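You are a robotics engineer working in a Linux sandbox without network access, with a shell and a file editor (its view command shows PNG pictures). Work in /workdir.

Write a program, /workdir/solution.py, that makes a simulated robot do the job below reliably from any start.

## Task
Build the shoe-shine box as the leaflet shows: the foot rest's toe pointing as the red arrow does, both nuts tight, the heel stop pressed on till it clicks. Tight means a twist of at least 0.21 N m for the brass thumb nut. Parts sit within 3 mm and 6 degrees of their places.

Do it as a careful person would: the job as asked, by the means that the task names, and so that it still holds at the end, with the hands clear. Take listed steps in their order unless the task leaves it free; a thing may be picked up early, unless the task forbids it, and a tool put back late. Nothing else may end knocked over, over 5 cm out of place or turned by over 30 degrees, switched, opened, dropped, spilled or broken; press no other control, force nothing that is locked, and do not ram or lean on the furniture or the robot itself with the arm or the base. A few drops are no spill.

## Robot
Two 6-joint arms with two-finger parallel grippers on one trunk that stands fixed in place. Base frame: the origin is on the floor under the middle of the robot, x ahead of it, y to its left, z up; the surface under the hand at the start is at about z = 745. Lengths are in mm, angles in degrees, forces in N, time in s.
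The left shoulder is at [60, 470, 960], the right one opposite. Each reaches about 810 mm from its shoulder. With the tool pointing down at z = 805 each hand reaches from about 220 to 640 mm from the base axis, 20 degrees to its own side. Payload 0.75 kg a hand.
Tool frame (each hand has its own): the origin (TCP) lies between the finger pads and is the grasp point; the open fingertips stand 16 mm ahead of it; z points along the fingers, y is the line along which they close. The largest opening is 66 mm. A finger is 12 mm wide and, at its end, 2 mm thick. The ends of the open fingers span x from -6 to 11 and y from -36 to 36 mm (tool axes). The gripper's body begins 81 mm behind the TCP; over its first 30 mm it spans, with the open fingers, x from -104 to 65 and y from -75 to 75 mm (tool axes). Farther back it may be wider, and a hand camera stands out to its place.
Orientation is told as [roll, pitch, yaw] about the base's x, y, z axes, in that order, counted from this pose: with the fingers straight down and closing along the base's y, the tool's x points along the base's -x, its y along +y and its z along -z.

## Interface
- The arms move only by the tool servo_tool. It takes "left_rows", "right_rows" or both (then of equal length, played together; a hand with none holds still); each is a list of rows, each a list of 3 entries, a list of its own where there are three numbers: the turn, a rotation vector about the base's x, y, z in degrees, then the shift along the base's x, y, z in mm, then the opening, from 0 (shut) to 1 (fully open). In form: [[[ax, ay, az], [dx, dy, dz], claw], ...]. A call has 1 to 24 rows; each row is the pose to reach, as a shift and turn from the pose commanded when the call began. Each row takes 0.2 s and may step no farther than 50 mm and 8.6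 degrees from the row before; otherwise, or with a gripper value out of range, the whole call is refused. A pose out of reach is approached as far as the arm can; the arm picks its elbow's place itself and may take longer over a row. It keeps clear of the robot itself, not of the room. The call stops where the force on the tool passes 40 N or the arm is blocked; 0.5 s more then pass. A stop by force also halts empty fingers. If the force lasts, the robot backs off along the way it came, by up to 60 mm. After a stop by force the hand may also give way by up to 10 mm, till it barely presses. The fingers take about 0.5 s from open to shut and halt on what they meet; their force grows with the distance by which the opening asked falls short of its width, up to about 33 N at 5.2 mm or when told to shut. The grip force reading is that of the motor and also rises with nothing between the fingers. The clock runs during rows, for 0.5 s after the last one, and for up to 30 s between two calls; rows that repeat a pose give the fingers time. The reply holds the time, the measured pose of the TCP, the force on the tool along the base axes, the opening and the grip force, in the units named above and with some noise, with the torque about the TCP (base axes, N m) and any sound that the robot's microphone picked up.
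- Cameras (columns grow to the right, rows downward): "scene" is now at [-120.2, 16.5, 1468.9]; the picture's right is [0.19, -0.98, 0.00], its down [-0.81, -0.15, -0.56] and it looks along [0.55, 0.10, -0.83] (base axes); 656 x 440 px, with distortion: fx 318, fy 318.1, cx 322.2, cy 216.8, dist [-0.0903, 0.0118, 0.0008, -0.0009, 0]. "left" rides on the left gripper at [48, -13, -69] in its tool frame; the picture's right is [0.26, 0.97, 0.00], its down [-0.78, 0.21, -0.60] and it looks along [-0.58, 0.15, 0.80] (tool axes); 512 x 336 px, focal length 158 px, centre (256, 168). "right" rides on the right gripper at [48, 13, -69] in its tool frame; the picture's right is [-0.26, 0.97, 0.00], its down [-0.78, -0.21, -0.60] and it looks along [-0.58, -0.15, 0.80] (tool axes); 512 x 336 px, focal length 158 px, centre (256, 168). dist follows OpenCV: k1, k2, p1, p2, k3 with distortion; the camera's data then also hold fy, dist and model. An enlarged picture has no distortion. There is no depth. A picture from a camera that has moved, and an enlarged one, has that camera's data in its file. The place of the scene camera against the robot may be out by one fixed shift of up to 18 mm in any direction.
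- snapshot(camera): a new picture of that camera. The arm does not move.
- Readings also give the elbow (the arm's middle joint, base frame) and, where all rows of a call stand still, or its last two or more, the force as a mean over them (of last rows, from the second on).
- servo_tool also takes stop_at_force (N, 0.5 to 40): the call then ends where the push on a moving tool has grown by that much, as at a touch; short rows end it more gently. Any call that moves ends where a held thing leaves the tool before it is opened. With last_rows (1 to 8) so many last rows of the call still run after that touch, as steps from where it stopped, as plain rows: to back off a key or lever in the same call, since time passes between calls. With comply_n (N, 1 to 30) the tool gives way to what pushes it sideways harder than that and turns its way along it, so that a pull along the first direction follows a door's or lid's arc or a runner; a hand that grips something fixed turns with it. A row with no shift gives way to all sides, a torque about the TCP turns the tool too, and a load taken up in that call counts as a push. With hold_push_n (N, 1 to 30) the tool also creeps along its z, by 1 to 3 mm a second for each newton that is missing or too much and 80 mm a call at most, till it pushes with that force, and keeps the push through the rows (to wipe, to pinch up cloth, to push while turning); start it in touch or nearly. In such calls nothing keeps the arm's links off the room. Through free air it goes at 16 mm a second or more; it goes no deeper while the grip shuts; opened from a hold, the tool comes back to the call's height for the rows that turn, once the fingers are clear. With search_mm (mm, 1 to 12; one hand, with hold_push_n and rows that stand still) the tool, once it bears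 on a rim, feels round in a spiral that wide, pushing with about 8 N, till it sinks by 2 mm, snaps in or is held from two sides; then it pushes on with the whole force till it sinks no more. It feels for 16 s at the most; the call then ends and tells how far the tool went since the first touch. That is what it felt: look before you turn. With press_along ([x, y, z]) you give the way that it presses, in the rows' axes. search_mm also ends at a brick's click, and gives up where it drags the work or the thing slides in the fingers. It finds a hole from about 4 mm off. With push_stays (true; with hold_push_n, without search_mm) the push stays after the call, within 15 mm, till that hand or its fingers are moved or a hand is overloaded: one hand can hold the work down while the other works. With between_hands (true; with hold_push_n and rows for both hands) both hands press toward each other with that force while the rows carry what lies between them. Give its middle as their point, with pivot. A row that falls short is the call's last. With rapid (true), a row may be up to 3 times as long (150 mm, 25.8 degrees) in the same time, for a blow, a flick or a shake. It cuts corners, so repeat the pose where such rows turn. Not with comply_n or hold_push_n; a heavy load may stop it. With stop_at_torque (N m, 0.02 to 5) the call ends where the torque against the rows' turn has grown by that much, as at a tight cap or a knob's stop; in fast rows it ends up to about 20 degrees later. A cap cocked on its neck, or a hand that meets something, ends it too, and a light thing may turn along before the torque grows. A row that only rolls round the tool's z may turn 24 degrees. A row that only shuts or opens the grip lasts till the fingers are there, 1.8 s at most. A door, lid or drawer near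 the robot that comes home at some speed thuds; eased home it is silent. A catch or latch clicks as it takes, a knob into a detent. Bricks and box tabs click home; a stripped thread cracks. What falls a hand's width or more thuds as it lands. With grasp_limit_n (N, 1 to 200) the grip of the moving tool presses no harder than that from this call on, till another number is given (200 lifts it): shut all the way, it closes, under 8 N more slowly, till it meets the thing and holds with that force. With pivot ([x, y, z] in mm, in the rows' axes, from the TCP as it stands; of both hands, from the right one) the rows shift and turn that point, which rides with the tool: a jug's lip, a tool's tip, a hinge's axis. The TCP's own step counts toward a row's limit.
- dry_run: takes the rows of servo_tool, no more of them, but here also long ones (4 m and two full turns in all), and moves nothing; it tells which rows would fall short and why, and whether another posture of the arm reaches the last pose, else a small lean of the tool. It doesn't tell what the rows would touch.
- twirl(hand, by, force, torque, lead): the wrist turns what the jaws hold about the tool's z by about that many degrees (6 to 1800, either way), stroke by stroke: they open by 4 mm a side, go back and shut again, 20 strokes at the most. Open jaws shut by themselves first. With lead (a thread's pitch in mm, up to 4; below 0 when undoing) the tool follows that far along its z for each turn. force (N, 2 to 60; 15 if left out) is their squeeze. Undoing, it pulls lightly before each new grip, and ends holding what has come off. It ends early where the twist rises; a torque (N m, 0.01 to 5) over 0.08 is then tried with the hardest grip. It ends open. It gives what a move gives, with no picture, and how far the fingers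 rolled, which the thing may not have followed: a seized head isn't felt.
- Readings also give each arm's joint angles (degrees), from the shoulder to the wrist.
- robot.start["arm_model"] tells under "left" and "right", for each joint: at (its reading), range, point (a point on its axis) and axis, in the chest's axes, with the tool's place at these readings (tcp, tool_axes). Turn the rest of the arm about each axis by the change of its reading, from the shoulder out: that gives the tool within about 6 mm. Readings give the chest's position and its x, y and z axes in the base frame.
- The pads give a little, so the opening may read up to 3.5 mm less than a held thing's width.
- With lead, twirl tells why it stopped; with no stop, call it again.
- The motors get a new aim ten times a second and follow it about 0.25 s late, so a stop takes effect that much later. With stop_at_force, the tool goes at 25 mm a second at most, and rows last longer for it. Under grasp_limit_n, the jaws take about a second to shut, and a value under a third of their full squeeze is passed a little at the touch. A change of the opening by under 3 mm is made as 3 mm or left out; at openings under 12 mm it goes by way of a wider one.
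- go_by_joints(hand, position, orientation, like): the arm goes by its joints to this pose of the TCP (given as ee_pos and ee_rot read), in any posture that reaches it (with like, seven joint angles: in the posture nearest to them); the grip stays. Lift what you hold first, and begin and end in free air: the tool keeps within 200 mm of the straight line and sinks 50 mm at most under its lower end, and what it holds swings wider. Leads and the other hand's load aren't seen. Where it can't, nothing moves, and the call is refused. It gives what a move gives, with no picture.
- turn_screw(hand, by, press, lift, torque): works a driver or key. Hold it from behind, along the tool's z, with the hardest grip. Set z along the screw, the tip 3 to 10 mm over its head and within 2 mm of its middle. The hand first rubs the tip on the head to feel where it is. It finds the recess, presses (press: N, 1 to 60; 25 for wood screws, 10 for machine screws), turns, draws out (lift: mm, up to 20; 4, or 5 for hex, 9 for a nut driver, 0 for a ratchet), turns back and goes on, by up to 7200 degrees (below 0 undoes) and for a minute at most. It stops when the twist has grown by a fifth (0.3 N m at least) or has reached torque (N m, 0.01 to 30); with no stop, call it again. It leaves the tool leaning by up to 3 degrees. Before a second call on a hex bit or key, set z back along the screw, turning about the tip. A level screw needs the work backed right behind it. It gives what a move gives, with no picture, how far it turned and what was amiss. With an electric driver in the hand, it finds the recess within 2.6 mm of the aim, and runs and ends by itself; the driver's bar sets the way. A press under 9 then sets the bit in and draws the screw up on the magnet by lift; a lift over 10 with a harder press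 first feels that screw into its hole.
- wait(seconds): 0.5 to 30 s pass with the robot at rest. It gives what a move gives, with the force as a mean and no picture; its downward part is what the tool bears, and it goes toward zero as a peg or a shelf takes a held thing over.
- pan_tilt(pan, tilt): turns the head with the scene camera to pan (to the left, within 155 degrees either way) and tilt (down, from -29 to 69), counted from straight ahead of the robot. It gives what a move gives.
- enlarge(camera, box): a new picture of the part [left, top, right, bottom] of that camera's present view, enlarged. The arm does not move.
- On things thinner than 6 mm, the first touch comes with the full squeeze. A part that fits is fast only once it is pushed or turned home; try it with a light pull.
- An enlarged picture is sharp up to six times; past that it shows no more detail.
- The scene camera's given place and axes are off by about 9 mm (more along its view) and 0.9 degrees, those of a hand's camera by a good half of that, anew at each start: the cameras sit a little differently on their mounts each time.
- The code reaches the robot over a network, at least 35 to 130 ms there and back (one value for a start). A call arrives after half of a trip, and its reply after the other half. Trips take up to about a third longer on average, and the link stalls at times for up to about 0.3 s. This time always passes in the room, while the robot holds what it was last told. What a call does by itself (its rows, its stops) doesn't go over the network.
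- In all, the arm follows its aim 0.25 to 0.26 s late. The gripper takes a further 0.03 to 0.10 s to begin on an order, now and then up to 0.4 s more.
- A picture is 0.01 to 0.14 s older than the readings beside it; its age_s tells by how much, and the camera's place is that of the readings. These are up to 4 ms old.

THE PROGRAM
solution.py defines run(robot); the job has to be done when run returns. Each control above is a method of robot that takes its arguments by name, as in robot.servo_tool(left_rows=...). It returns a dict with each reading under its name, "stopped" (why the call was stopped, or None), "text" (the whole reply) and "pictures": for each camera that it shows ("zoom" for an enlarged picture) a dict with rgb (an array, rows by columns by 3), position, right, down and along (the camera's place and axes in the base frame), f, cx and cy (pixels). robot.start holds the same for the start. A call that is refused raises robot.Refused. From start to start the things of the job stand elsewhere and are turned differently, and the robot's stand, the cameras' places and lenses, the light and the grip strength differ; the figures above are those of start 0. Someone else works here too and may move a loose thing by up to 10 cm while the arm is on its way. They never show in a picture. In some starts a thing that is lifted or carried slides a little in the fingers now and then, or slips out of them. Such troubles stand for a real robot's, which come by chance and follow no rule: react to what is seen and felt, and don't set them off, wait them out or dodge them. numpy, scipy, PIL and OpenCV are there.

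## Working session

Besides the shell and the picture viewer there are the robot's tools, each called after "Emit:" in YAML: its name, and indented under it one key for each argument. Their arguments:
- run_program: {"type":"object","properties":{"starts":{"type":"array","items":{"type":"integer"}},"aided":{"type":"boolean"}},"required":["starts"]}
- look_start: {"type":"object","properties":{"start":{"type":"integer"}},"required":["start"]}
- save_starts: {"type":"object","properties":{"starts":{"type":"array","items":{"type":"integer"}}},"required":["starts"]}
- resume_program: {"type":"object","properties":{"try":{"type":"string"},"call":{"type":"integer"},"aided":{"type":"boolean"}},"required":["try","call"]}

Start 0 reads:
time: 0.0
left_ee_pos: [371.5, 190.6, 1017.5]
left_ee_rot: [0.8, 0.9, -0.3]
left_wrist_force: [0.0, 0.9, 0.1]
left_wrist_torque: [-0.05, -0.01, 0.04]
left_grip_width: 65.9
left_grip_force: 0.0
left_joint angles: [41.9, 12.7, 0.0, 81.6, 0.0, 87.0, 41.6]
left_elbow: [152.0, 386.9, 1240.0]
right_ee_pos: [325.9, -136.6, 1049.5]
right_ee_rot: [-1.0, 0.8, 0.2]
right_wrist_force: [-0.2, 0.1, -0.3]
right_wrist_torque: [-0.03, -0.02, 0.01]
right_grip_width: 65.9
right_grip_force: 0.1
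right_joint angles: [51.4, 14.2, 0.0, 73.3, 0.0, 93.8, 51.2]
right_elbow: [142.0, -367.1, 1236.1]
chest position: [-0.2, -0.0, 960.0]
chest axes: [[1.0, 0.0, 0.0], [0.0, 1.0, 0.0], [0.0, 0.0, 1.0]]
head pan, tilt: [10.7, 56.0]
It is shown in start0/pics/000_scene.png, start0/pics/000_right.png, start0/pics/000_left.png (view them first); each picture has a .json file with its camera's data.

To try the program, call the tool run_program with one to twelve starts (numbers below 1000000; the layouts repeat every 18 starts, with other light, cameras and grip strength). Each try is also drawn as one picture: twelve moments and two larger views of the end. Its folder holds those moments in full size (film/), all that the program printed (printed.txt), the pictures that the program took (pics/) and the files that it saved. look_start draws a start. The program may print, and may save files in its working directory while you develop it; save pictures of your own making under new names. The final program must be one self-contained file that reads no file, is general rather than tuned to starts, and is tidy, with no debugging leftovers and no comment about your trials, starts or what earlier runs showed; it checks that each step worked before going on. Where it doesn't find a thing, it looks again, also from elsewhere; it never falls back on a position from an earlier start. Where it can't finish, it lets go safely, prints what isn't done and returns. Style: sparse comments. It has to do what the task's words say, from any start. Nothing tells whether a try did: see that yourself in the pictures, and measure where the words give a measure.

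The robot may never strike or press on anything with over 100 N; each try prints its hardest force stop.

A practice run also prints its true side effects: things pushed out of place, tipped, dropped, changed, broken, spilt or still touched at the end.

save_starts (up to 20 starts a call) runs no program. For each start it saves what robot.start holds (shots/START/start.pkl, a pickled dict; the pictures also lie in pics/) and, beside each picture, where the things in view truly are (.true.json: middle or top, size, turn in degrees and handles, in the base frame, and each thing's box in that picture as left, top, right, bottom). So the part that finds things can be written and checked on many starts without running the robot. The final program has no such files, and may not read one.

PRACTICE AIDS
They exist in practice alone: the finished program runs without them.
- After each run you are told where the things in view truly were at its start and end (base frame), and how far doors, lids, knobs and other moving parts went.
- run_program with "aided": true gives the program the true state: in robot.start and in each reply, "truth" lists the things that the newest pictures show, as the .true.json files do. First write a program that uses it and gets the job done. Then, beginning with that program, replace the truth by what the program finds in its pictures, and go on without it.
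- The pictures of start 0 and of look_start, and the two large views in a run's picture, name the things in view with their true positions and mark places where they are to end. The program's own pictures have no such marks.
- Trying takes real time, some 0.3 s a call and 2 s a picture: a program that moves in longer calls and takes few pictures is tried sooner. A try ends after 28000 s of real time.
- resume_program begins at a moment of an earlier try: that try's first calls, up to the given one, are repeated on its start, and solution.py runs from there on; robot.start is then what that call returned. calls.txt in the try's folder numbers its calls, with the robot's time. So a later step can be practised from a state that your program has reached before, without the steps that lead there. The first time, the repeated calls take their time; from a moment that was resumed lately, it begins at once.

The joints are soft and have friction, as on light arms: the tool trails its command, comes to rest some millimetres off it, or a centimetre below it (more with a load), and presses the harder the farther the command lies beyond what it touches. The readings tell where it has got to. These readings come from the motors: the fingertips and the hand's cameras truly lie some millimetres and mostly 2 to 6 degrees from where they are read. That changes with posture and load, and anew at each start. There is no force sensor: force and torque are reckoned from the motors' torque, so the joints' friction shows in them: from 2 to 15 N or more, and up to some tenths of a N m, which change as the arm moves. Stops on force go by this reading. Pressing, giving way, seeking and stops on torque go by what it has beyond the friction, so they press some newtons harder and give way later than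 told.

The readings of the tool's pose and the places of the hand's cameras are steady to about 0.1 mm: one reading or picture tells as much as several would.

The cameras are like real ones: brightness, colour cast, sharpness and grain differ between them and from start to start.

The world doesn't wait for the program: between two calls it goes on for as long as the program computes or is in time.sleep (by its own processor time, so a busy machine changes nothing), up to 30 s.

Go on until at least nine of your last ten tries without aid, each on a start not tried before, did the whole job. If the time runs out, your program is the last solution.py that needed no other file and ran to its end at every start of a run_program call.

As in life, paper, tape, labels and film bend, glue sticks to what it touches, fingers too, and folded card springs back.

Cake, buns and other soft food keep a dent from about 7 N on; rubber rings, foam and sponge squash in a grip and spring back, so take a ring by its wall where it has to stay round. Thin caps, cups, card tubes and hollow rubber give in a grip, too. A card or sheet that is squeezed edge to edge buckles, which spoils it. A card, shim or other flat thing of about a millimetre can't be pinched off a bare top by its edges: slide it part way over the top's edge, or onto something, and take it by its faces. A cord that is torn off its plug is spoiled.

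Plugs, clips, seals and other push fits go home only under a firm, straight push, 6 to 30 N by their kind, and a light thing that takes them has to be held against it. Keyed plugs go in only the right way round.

```bash
cd /workdir; ls -laR . | head -50; cat start0/pics/*.json; nproc; python3 -V; pip list 2>/dev/null | head -50
```

```text
.:
total 16
drwxr-xr-x  4 agent agent 4096 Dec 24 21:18 .
drwxr-xr-x 22 root  root  4096 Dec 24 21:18 ..
drwxr-xr-x  2 agent agent 4096 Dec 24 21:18 pics
drwxr-xr-x  3 agent agent 4096 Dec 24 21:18 start0

./pics:
total 8
drwxr-xr-x 2 agent agent 4096 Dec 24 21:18 .
drwxr-xr-x 4 agent agent 4096 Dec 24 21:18 ..

./start0:
total 12
drwxr-xr-x 3 agent agent 4096 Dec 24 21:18 .
drwxr-xr-x 4 agent agent 4096 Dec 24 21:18 ..
drwxr-xr-x 2 agent agent 4096 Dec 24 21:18 pics

./start0/pics:
total 928
drwxr-xr-x 2 agent agent   4096 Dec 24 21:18 .
drwxr-xr-x 3 agent agent   4096 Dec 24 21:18 ..
-rw-r--r-- 1 agent agent    196 Jan  1  1970 000_left.json
-rw-r--r-- 1 agent agent 264615 Jan  1  1970 000_left.png
-rw-r--r-- 1 agent agent    198 Jan  1  1970 000_right.json
-rw-r--r-- 1 agent agent 270227 Jan  1  1970 000_right.png
-rw-r--r-- 1 agent agent    273 Jan  1  1970 000_scene.json
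-rw-r--r-- 1 agent agent 391360 Jan  1  1970 000_scene.png
{"position": [324.8, 176.9, 1087.2], "right": [-0.2518, 0.9677, 0.0161], "down": [0.7859, 0.1947, 0.5869], "along": [0.5648, 0.1605, -0.8095], "f": 157.8, "cx": 256.0, "cy": 168.0, "age_s": 0.031}{"position": [280.6, -122.5, 1118.6], "right": [0.2525, 0.9673, -0.0218], "down": [0.7842, -0.1913, 0.5903], "along": [0.5669, -0.1662, -0.8068], "f": 157.8, "cx": 256.0, "cy": 168.0, "age_s": 0.04}{"position": [-120.2, 16.5, 1468.9], "right": [0.1861, -0.9825, 0.0], "down": [-0.8142, -0.1542, -0.5597], "along": [0.55, 0.1042, -0.8287], "f": 318.0, "cx": 322.2, "cy": 216.8, "fy": 318.1, "dist": [-0.0903, 0.0118, 0.0008, -0.0009, 0], "model": "radial", "age_s": 0.029}2
Python 3.13.15
```

View /workdir/start0/pics/000_scene.png

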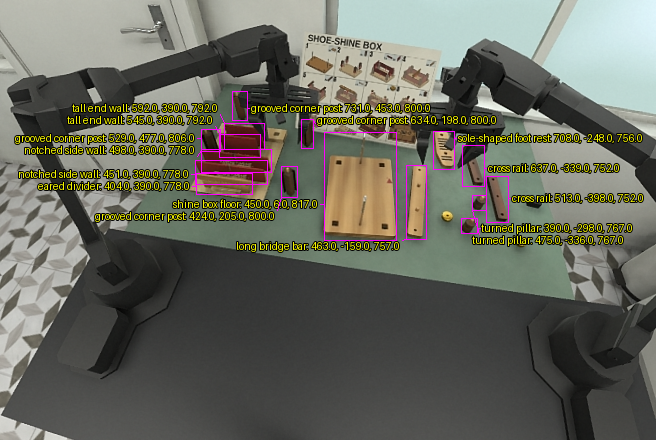

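View /workdir/start0/pics/000_right.png

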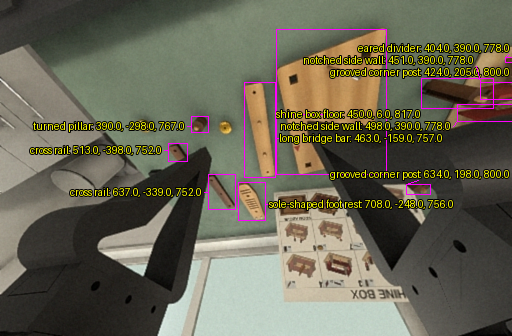

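View /workdir/start0/pics/000_left.png

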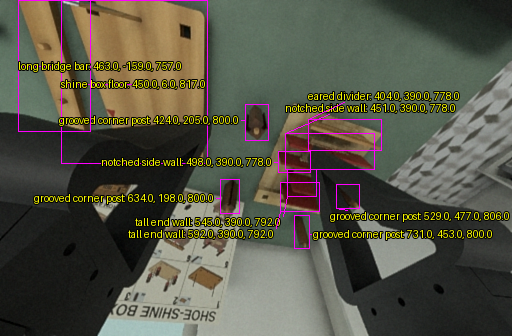

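Emit:
save_starts:
  starts: [0,1,2,3,4,5,6,7,8,9,10,11,12,13,14,15,16,17]

```text
shots/0: start.pkl, pics/000_scene.true.json, pics/000_right.true.json, pics/000_left.true.json
shots/1: start.pkl, pics/000_scene.true.json, pics/000_right.true.json, pics/000_left.true.json
shots/2: start.pkl, pics/000_scene.true.json, pics/000_right.true.json, pics/000_left.true.json
shots/3: start.pkl, pics/000_scene.true.json, pics/000_right.true.json, pics/000_left.true.json
shots/4: start.pkl, pics/000_scene.true.json, pics/000_right.true.json, pics/000_left.true.json
shots/5: start.pkl, pics/000_scene.true.json, pics/000_right.true.json, pics/000_left.true.json
shots/6: start.pkl, pics/000_scene.true.json, pics/000_right.true.json, pics/000_left.true.json
shots/7: start.pkl, pics/000_scene.true.json, pics/000_right.true.json, pics/000_left.true.json
shots/8: start.pkl, pics/000_scene.true.json, pics/000_right.true.json, pics/000_left.true.json
shots/9: start.pkl, pics/000_scene.true.json, pics/000_right.true.json, pics/000_left.true.json
shots/10: start.pkl, pics/000_scene.true.json, pics/000_right.true.json, pics/000_left.true.json
shots/11: start.pkl, pics/000_scene.true.json, pics/000_right.true.json, pics/000_left.true.json
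shots/12: start.pkl, pics/000_scene.true.json, pics/000_right.true.json, pics/000_left.true.json
shots/13: start.pkl, pics/000_scene.true.json, pics/000_right.true.json, pics/000_left.true.json
shots/14: start.pkl, pics/000_scene.true.json, pics/000_right.true.json, pics/000_left.true.json
shots/15: start.pkl, pics/000_scene.true.json, pics/000_right.true.json, pics/000_left.true.json
shots/16: start.pkl, pics/000_scene.true.json, pics/000_right.true.json, pics/000_left.true.json
shots/17: start.pkl, pics/000_scene.true.json, pics/000_right.true.json, pics/000_left.true.json
```

```bash
cd /workdir; cat > solution.py <<'E'
import numpy as np
def run(robot):
    print({k:(v if k!='pictures' else list(v)) for k,v in robot.start.items()})
    r=robot.enlarge(camera="scene",box=[290,25,450,150])
    print(r['text'])
    print({k:(v if k!='rgb' else v.shape) for k,v in r['pictures']['zoom'].items()})
    for b in ([295,30,375,90],[370,35,450,100],[290,80,375,140],[365,85,450,150],[310,120,440,245],[180,80,330,200],[420,120,560,250]):
        robot.enlarge(camera="scene",box=b)
E
python3 -c "import numpy,scipy,cv2,PIL;print(numpy.__version__,scipy.__version__,cv2.__version__,PIL.__version__)"; free -g; which gcc g++ cc; python3 -c "import torch"; python3 -c "import matplotlib"; python3 -c "import numba"; python3 -c "import mujoco"
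```

```text
2.3.5 1.16.1 4.12.0 12.3.0
               total        used        free      shared  buff/cache   available
Mem:               3           0           3           0           0           3
Swap:              0           0           0which: no gcc in (/usr/local/sbin:/usr/local/bin:/usr/sbin:/usr/bin:/sbin:/bin)
which: no g++ in (/usr/local/sbin:/usr/local/bin:/usr/sbin:/usr/bin:/sbin:/bin)
which: no cc in (/usr/local/sbin:/usr/local/bin:/usr/sbin:/usr/bin:/sbin:/bin)
Traceback (most recent call last):
  File "<string>", line 1, in <module>
    import torch
ModuleNotFoundError: No module named 'torch'
Traceback (most recent call last):
  File "<string>", line 1, in <module>
    import matplotlib
ModuleNotFoundError: No module named 'matplotlib'
Traceback (most recent call last):
  File "<string>", line 1, in <module>
    import numba
ModuleNotFoundError: No module named 'numba'
```

Emit:
run_program:
  starts: [0]
  aided: true

```text
start 0: the program ran to its end; ended at 1 s after 8 calls; force stops 0; side effects: none; picture: runs/002_start0/film.png
truly, at the start (base frame, mm): shine box floor middle [450.0, 6.0, 817.0], turned 5.0 degrees; grooved corner post middle [634.0, 198.0, 800.0], turned -123.0 degrees; grooved corner post middle [731.0, 453.0, 800.0], turned -158.0 degrees; grooved corner post middle [424.0, 205.0, 800.0], turned -22.0 degrees; grooved corner post middle [529.0, 477.0, 806.0], turned 8.0 degrees; notched side wall middle [451.0, 390.0, 778.0], turned -90.0 degrees; tall end wall middle [545.0, 390.0, 792.0], turned -90.0 degrees; notched side wall middle [498.0, 390.0, 778.0], turned -90.0 degrees; tall end wall middle [592.0, 390.0, 792.0], turned -90.0 degrees; eared divider middle [404.0, 390.0, 778.0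], turned -90.0 degrees; cross rail middle [637.0, -339.0, 752.0], turned 96.0 degrees; turned pillar middle [390.0, -298.0, 767.0], turned -83.0 degrees; cross rail middle [513.0, -398.0, 752.0], turned -87.0 degrees; turned pillar middle [475.0, -336.0, 767.0], turned 180.0 degrees; long bridge bar middle [463.0, -159.0, 757.0], turned -3.0 degrees; sole-shaped foot rest middle [708.0, -248.0, 756.0], turned -175.0 degrees
truly, at the end (base frame, mm): shine box floor middle [450.0, 6.0, 817.0], turned 5.0 degrees; grooved corner post middle [634.0, 198.0, 800.0], turned -123.0 degrees; grooved corner post middle [731.0, 453.0, 800.0], turned -158.0 degrees; grooved corner post middle [424.0, 205.0, 800.0], turned -22.0 degrees; grooved corner post middle [529.0, 477.0, 806.0], turned 8.0 degrees; notched side wall middle [451.0, 390.0, 778.0], turned -90.0 degrees; tall end wall middle [545.0, 390.0, 792.0], turned -90.0 degrees; notched side wall middle [498.0, 390.0, 778.0], turned -90.0 degrees; tall end wall middle [592.0, 390.0, 792.0], turned -90.0 degrees; eared divider middle [404.0, 390.0, 778.0], turned -90.0 degrees; cross rail middle [637.0, -339.0, 752.0], turned 96.0 degrees; turned pillar middle [390.0, -298.0, 767.0], turned -83.0 degrees; cross rail middle [513.0, -398.0, 752.0], turned -87.0 degrees; turned pillar middle [475.0, -336.0, 767.0], turned 180.0 degrees; long bridge bar middle [463.0, -159.0, 757.0], turned -3.0 degrees; sole-shaped foot rest middle [708.0, -248.0, 756.0], turned -175.0 degrees
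 pillar', 'centre': [390.0, -298.0, 767.0], 'size': [28.0, 28.0, 45.0], 'yaw': -83.0, 'tilt': 0, 'foot_top_z': [745.0, 790.0]}, {'name': 'cross rail', 'centre': [513.0, -398.0, 752.0], 'size': [28.0, 160.0, 14.0], 'yaw': -87.0, 'tilt': 0, 'foot_top_z': [745.0, 759.0]}, {'name': 'turned pillar', 'centre': [475.0, -336.0, 767.0], 'size': [28.0, 28.0, 45.0], 'yaw': 180.0, 'tilt': 0, 'foot_top_z': [745.0, 790.0]}, {'name': 'long bridge bar', 'centre': [463.0, -159.0, 757.0], 'size': [256.0, 40.0, 25.0], 'yaw': -3.0, 'tilt': 0, 'foot_top_z': [745.0, 770.0]}, {'name': 'sole-shaped foot rest', 'centre': [708.0, -248.0, 756.0], 'size': [195.0, 59.0, 22.0], 'yaw': -175.0, 'tilt': 0, 'foot_top_z': [745.0, 767.0]}], 'pictures': ['scene', 'right', 'left'], 'arm_model': {'left': {'at': [41.87, 12.65, 0.0, 81.65, 0.03, 86.99, 41.57], 'range': [[-175.0, 175.0], [-104.0, 70.0], [0.0, 0.0], [2.0, 178.0], [-175.0, 175.0], [-105.0, 126.0], [-175.0, 175.0]], 'point': [[60.0, 470.0, -48.0], [60.0, 470.0, 0.0], [60.0, 470.0, 0.0], [152.2, 387.4, 279.7], [300.7, 254.2, 264.7], [375.0, 187.7, 257.2], [373.2, 189.2, 152.5]], 'axis': [[0.0, 0.0, -1.0], [0.6674, 0.7447, 0.0], [0.0, 0.0, 0.0], [0.6674, 0.7447, 0.0], [-0.7426, 0.6656, 0.0749], [0.6674, 0.7447, -0.0006], [0.0171, -0.0145, 0.9997]], 'slides': [False, False, False, False, False, False, False], 'tcp': [371.6, 190.6, 57.5], 'tool_axes': [[-0.9999, 0.0044, 0.0163], [0.0046, 0.9999, 0.0145], [-0.0163, 0.0145, -0.9998]]}, 'right': {'at': [51.44, 14.22, 0.0, 73.27, 0.01, 93.8, 51.21], 'range': [[-175.0, 175.0], [-104.0, 70.0], [0.0, 0.0], [2.0, 178.0], [-175.0, 175.0], [-105.0, 126.0], [-175.0, 175.0]], 'point': [[60.0, -470.0, -48.1], [60.0, -470.0, 0.0], [60.0, -470.0, 0.0], [141.9, -367.2, 276.2], [266.5, -211.0, 284.9], [328.7, -132.9, 289.3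], [327.2, -134.7, 184.6]], 'axis': [[0.0, 0.0, 1.0], [-0.782, 0.6233, 0.0], [0.0, 0.0, 0.0], [-0.782, 0.6233, 0.0], [0.6227, 0.7812, 0.0437], [-0.782, 0.6233, 0.0003], [-0.0143, -0.0175, -0.9997]], 'slides': [False, False, False, False, False, False, False], 'tcp': [326.0, -136.4, 89.6], 'tool_axes': [[-0.9999, -0.0031, 0.0135], [-0.0033, 0.9998, -0.0175], [-0.0135, -0.0175, -0.9998]]}}}
3.29 times; it has an f, cx and cy of its own
{'position': array([-120.2,   16.5, 1468.9]), 'right': array([ 0.1861, -0.9825,  0.    ]), 'down': array([-0.8142, -0.1542, -0.5597]), 'along': array([ 0.55  ,  0.1042, -0.8287]), 'f': 1045.9, 'cx': 161.0, 'cy': 664.4, 'age_s': 0.032, 'rgb': (444, 656, 3)}
```

```bash
cd /workdir; ls -R runs/002_start0; cat runs/002_start0/printed.txt | head -c 5000; echo; cat runs/002_start0/calls.txt; cat shots/0/pics/000_scene.true.json; python3 -c "import mujoco; print(mujoco.__version__)"; python3 -c "
import importlib.metadata as m
print([(d.name,d.version) for d in m.distributions()])"
```

```text
runs/002_start0:
calls.txt
film
film.png
pics
printed.txt
solution.py

runs/002_start0/film:
00_0s.png
01_0s.png
02_0s.png
03_0s.png
04_0s.png
05_0s.png
06_1s.png
07_1s.png
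08_1s.png
09_1s.png
10_1s.png
11_1s.png

runs/002_start0/pics:
000_left.json
000_left.png
000_right.json
000_right.png
000_scene.json
000_scene.png
001_zoom.json
001_zoom.png
002_zoom.json
002_zoom.png
003_zoom.json
003_zoom.png
004_zoom.json
004_zoom.png
005_zoom.json
005_zoom.png
006_zoom.json
006_zoom.png
007_zoom.json
007_zoom.png
008_zoom.json
008_zoom.png
{'stopped': None, 'text': 'time: 0.0\nleft_ee_pos: [371.5, 190.6, 1017.5]\nleft_ee_rot: [0.8, 0.9, -0.3]\nleft_wrist_force: [0.0, 0.9, 0.1]\nleft_wrist_torque: [-0.05, -0.01, 0.04]\nleft_grip_width: 65.9\nleft_grip_force: 0.0\nleft_joint angles: [41.9, 12.7, 0.0, 81.6, 0.0, 87.0, 41.6]\nleft_elbow: [152.0, 386.9, 1240.0]\nright_ee_pos: [325.9, -136.6, 1049.5]\nright_ee_rot: [-1.0, 0.8, 0.2]\nright_wrist_force: [-0.2, 0.1, -0.3]\nright_wrist_torque: [-0.03, -0.02, 0.01]\nright_grip_width: 65.9\nright_grip_force: 0.1\nright_joint angles: [51.4, 14.2, 0.0, 73.3, 0.0, 93.8, 51.2]\nright_elbow: [142.0, -367.1, 1236.1]\nchest position: [-0.2, -0.0, 960.0]\nchest axes: [[1.0, 0.0, 0.0], [0.0, 1.0, 0.0], [0.0, 0.0, 1.0]]\nhead pan, tilt: [10.7, 56.0]', 'time': 0.0, 'left_ee_pos': [371.5, 190.6, 1017.5], 'left_ee_rot': [0.8, 0.9, -0.3], 'left_wrist_force': [0.0, 0.9, 0.1], 'left_wrist_torque': [-0.05, -0.01, 0.04], 'left_grip_width': 65.9, 'left_grip_force': 0.0, 'left_joint angles': [41.9, 12.7, 0.0, 81.6, 0.0, 87.0, 41.6], 'left_elbow': [152.0, 386.9, 1240.0], 'right_ee_pos': [325.9, -136.6, 1049.5], 'right_ee_rot': [-1.0, 0.8, 0.2], 'right_wrist_force': [-0.2, 0.1, -0.3], 'right_wrist_torque': [-0.03, -0.02, 0.01], 'right_grip_width': 65.9, 'right_grip_force': 0.1, 'right_joint angles': [51.4, 14.2, 0.0, 73.3, 0.0, 93.8, 51.2], 'right_elbow': [142.0, -367.1, 1236.1], 'chest position': [-0.2, -0.0, 960.0], 'chest axes':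 [[1.0, 0.0, 0.0], [0.0, 1.0, 0.0], [0.0, 0.0, 1.0]], 'head pan, tilt': [10.7, 56.0], 'truth': [{'name': 'shine box floor', 'centre': [450.0, 6.0, 817.0], 'size': [280.0, 190.0, 143.0], 'yaw': 5.0, 'tilt': 0, 'foot_top_z': [745.0, 888.0]}, {'name': 'grooved corner post', 'centre': [634.0, 198.0, 800.0], 'size': [28.0, 28.0, 110.0], 'yaw': -123.0, 'tilt': 0, 'foot_top_z': [745.0, 855.0]}, {'name': 'grooved corner post', 'centre': [731.0, 453.0, 800.0], 'size': [28.0, 28.0, 110.0], 'yaw': -158.0, 'tilt': 0, 'foot_top_z': [745.0, 855.0]}, {'name': 'grooved corner post', 'centre': [424.0, 205.0, 800.0], 'size': [28.0, 28.0, 110.0], 'yaw': -22.0, 'tilt': 0, 'foot_top_z': [745.0, 855.0]}, {'name': 'grooved corner post', 'centre': [529.0, 477.0, 806.0], 'size': [28.0, 28.0, 110.0], 'yaw': 8.0, 'tilt': 0, 'foot_top_z': [751.0, 861.0]}, {'name': 'notched side wall', 'centre': [451.0, 390.0, 778.0], 'size': [209.0, 6.0, 55.0], 'yaw': -90.0, 'tilt': 0, 'foot_top_z': [751.0, 806.0]}, {'name': 'tall end wall', 'centre': [545.0, 390.0, 792.0], 'size': [117.0, 6.0, 83.0], 'yaw': -90.0, 'tilt': 0, 'foot_top_z': [751.0, 834.0]}, {'name': 'notched side wall', 'centre': [498.0, 390.0, 778.0], 'size': [209.0, 6.0, 55.0], 'yaw': -90.0, 'tilt': 0, 'foot_top_z': [751.0, 806.0]}, {'name': 'tall end wall', 'centre': [592.0, 390.0, 792.0], 'size': [117.0, 6.0, 83.0], 'yaw': -90.0, 'tilt': 0, 'foot_top_z': [751.0, 834.0]}, {'name': 'eared divider', 'centre': [404.0, 390.0, 778.0], 'size': [163.0, 6.0, 55.0], 'yaw': -90.0, 'tilt': 0, 'foot_top_z': [751.0, 806.0]}, {'name': 'cross rail', 'centre': [637.0, -339.0, 752.0], 'size': [28.0, 160.0, 14.0], 'yaw': 96.0, 'tilt': 0, 'foot_top_z': [745.0, 759.0]}, {'name': 'turned pillar', 'centre': [390.0, -298.0, 767.0], 'size': [28.0, 28.0, 45.0], 'yaw': -83.0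, 'tilt': 0, 'foot_top_z': [745.0, 790.0]}, {'name': 'cross rail', 'centre': [513.0, -398.0, 752.0], 'size': [28.0, 160.0, 14.0], 'yaw': -87.0, 'tilt': 0, 'foot_top_z': [745.0, 759.0]}, {'name': 'turned pillar', 'centre': [475.0, -336.0, 767.0], 'size': [28.0, 28.0, 45.0], 'yaw': 180.0, 'tilt': 0, 'foot_top_z': [745.0, 790.0]}, {'name': 'long bridge bar', 'centre': [463.0, -159.0, 757.0], 'size': [256.0, 40.0, 25.0], 'yaw': -3.0, 'tilt': 0, 'foot_top_z': [745.0, 770.0]}, {'name': 'sole-shaped foot rest', 'centre': [708.0, -248.0, 756.0], 'size': [195.0, 59.0, 22.0], 'yaw': -175.0, 'tilt': 0, 'foot_top_z': [745.0, 767.0]}], 'pictures': ['scene', 'right', 'left'], 'arm_model': {'left': {'at': [41.87, 12.65, 0.0, 81.65, 0.03, 86.99, 41.57], 'range': [[-175.0, 175.0], [-104.0, 70.0], [0.0, 0.0], [2.0, 178.0], [-175.0, 175.0], [-105.0, 126.0], [-175.0, 175.0]], 'point': [[60.0, 470.0, -48.0], [60.0, 470.0, 0.0], [60.0, 470.0, 0.0], [152.2, 387.4, 279.7], [300.7, 254.2, 264.7], [375.0, 187.7, 257.2], [373.2, 189.2, 152.5]], 'axis': [[0.0, 0.0, -1.0], [0.6674, 0.7447, 0.0], [0.0, 0.0, 0.0], [0.6674, 0.7447, 0.0], [-0.7426, 0.6656, 0.0749], [0.6674, 0.7447, -0.0006], [0.0171, -0.0145, 0.9997]], 'slides': [False, False, False, False, False, False, False], 'tcp': [371.6, 190.6, 57.5], 'tool_axes': [[-0.9999, 0.0044, 0.0163], [0.0046, 0.9999, 0.0145], [-0.0163, 0.0145, -0.9998]]}, 'right': {'at': [51.44, 14.22, 0.0, 73.27, 0.01, 93.8, 51.21], 'range': [[-175.0, 175.0], [-104.0, 70.0], [0.0, 0.0], [2.0, 178.0], [-175.0, 175.0], [-105.0, 126.0], [-175.0, 175.0]], 'point': [[60.0, -470.0, -48.1], [60.0, -470.0, 0.0], [60.0, -470.0, 0.0], [141.9, -367.2, 276.2], [266.5, -211.0, 284.9], [328.7, -132.9, 289.3], [327.2, -134.7, 184.6]], 'axis': [[0
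1 0.1 s enlarge
2 0.2 s enlarge
3 0.3 s enlarge
4 0.4 s enlarge
5 0.5 s enlarge
6 0.6 s enlarge
7 0.7 s enlarge
8 0.7 s enlarge
{"time_s": 0.0, "things": [{"name": "shine box floor", "centre": [450.0, 6.0, 817.0], "size": [280.0, 190.0, 143.0], "yaw": 5.0, "tilt": 0, "foot_top_z": [745.0, 888.0], "box": [324, 132, 396, 240]}, {"name": "grooved corner post", "centre": [634.0, 198.0, 800.0], "size": [28.0, 28.0, 110.0], "yaw": -123.0, "tilt": 0, "foot_top_z": [745.0, 855.0], "box": [301, 119, 313, 148]}, {"name": "grooved corner post", "centre": [731.0, 453.0, 800.0], "size": [28.0, 28.0, 110.0], "yaw": -158.0, "tilt": 0, "foot_top_z": [745.0, 855.0], "box": [232, 91, 247, 120]}, {"name": "grooved corner post", "centre": [424.0, 205.0, 800.0], "size": [28.0, 28.0, 110.0], "yaw": -22.0, "tilt": 0, "foot_top_z": [745.0, 855.0], "box": [281, 166, 297, 197]}, {"name": "grooved corner post", "centre": [529.0, 477.0, 806.0], "size": [28.0, 28.0, 110.0], "yaw": 8.0, "tilt": 0, "foot_top_z": [751.0, 861.0], "box": [201, 129, 220, 151]}, {"name": "notched side wall", "centre": [451.0, 390.0, 778.0], "size": [209.0, 6.0, 55.0], "yaw": -90.0, "tilt": 0, "foot_top_z": [751.0, 806.0], "box": [195, 160, 267, 184]}, {"name": "tall end wall", "centre": [545.0, 390.0, 792.0], "size": [117.0, 6.0, 83.0], "yaw": -90.0, "tilt": 0, "foot_top_z": [751.0, 834.0], "box": [219, 134, 260, 157]}, {"name": "notched side wall", "centre": [498.0, 390.0, 778.0], "size": [209.0, 6.0, 55.0], "yaw": -90.0, "tilt": 0, "foot_top_z": [751.0, 806.0], "box": [201, 149, 271, 172]}, {"name": "tall end wall", "centre": [592.0, 390.0, 792.0], "size": [117.0, 6.0, 83.0], "yaw": -90.0, "tilt": 0, "foot_top_z": [751.0, 834.0], "box": [224, 123, 264, 149]}, {"name": "eared divider", "centre": [404.0, 390.0, 778.0], "size":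 [163.0, 6.0, 55.0], "yaw": -90.0, "tilt": 0, "foot_top_z": [751.0, 806.0], "box": [196, 173, 252, 194]}, {"name": "cross rail", "centre": [637.0, -339.0, 752.0], "size": [28.0, 160.0, 14.0], "yaw": 96.0, "tilt": 0, "foot_top_z": [745.0, 759.0], "box": [462, 145, 484, 186]}, {"name": "turned pillar", "centre": [390.0, -298.0, 767.0], "size": [28.0, 28.0, 45.0], "yaw": -83.0, "tilt": 0, "foot_top_z": [745.0, 790.0], "box": [461, 218, 477, 233]}, {"name": "cross rail", "centre": [513.0, -398.0, 752.0], "size": [28.0, 160.0, 14.0], "yaw": -87.0, "tilt": 0, "foot_top_z": [745.0, 759.0], "box": [486, 176, 508, 222]}, {"name": "turned pillar", "centre": [475.0, -336.0, 767.0], "size": [28.0, 28.0, 45.0], "yaw": 180.0, "tilt": 0, "foot_top_z": [745.0, 790.0], "box": [472, 195, 486, 210]}, {"name": "long bridge bar", "centre": [463.0, -159.0, 757.0], "size": [256.0, 40.0, 25.0], "yaw": -3.0, "tilt": 0, "foot_top_z": [745.0, 770.0], "box": [406, 165, 426, 239]}, {"name": "sole-shaped foot rest", "centre": [708.0, -248.0, 756.0], "size": [195.0, 59.0, 22.0], "yaw": -175.0, "tilt": 0, "foot_top_z": [745.0, 767.0], "box": [433, 131, 454, 169]}]}3.10.0
[('opencv-python-headless', '4.12.0.88'), ('PyOpenGL', '3.1.10'), ('scipy', '1.16.1'), ('pillow', '12.3.0'), ('fsspec', '2024.12.0'), ('numpy', '2.3.5'), ('absl-py', '2.2.2'), ('glfw', '2.10.0'), ('mujoco', '3.10.0'), ('etils', '1.12.0'), ('typing_extensions', '4.15.0'), ('importlib_resources', '6.4.4'), ('zipp', '3.21.0')]
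```

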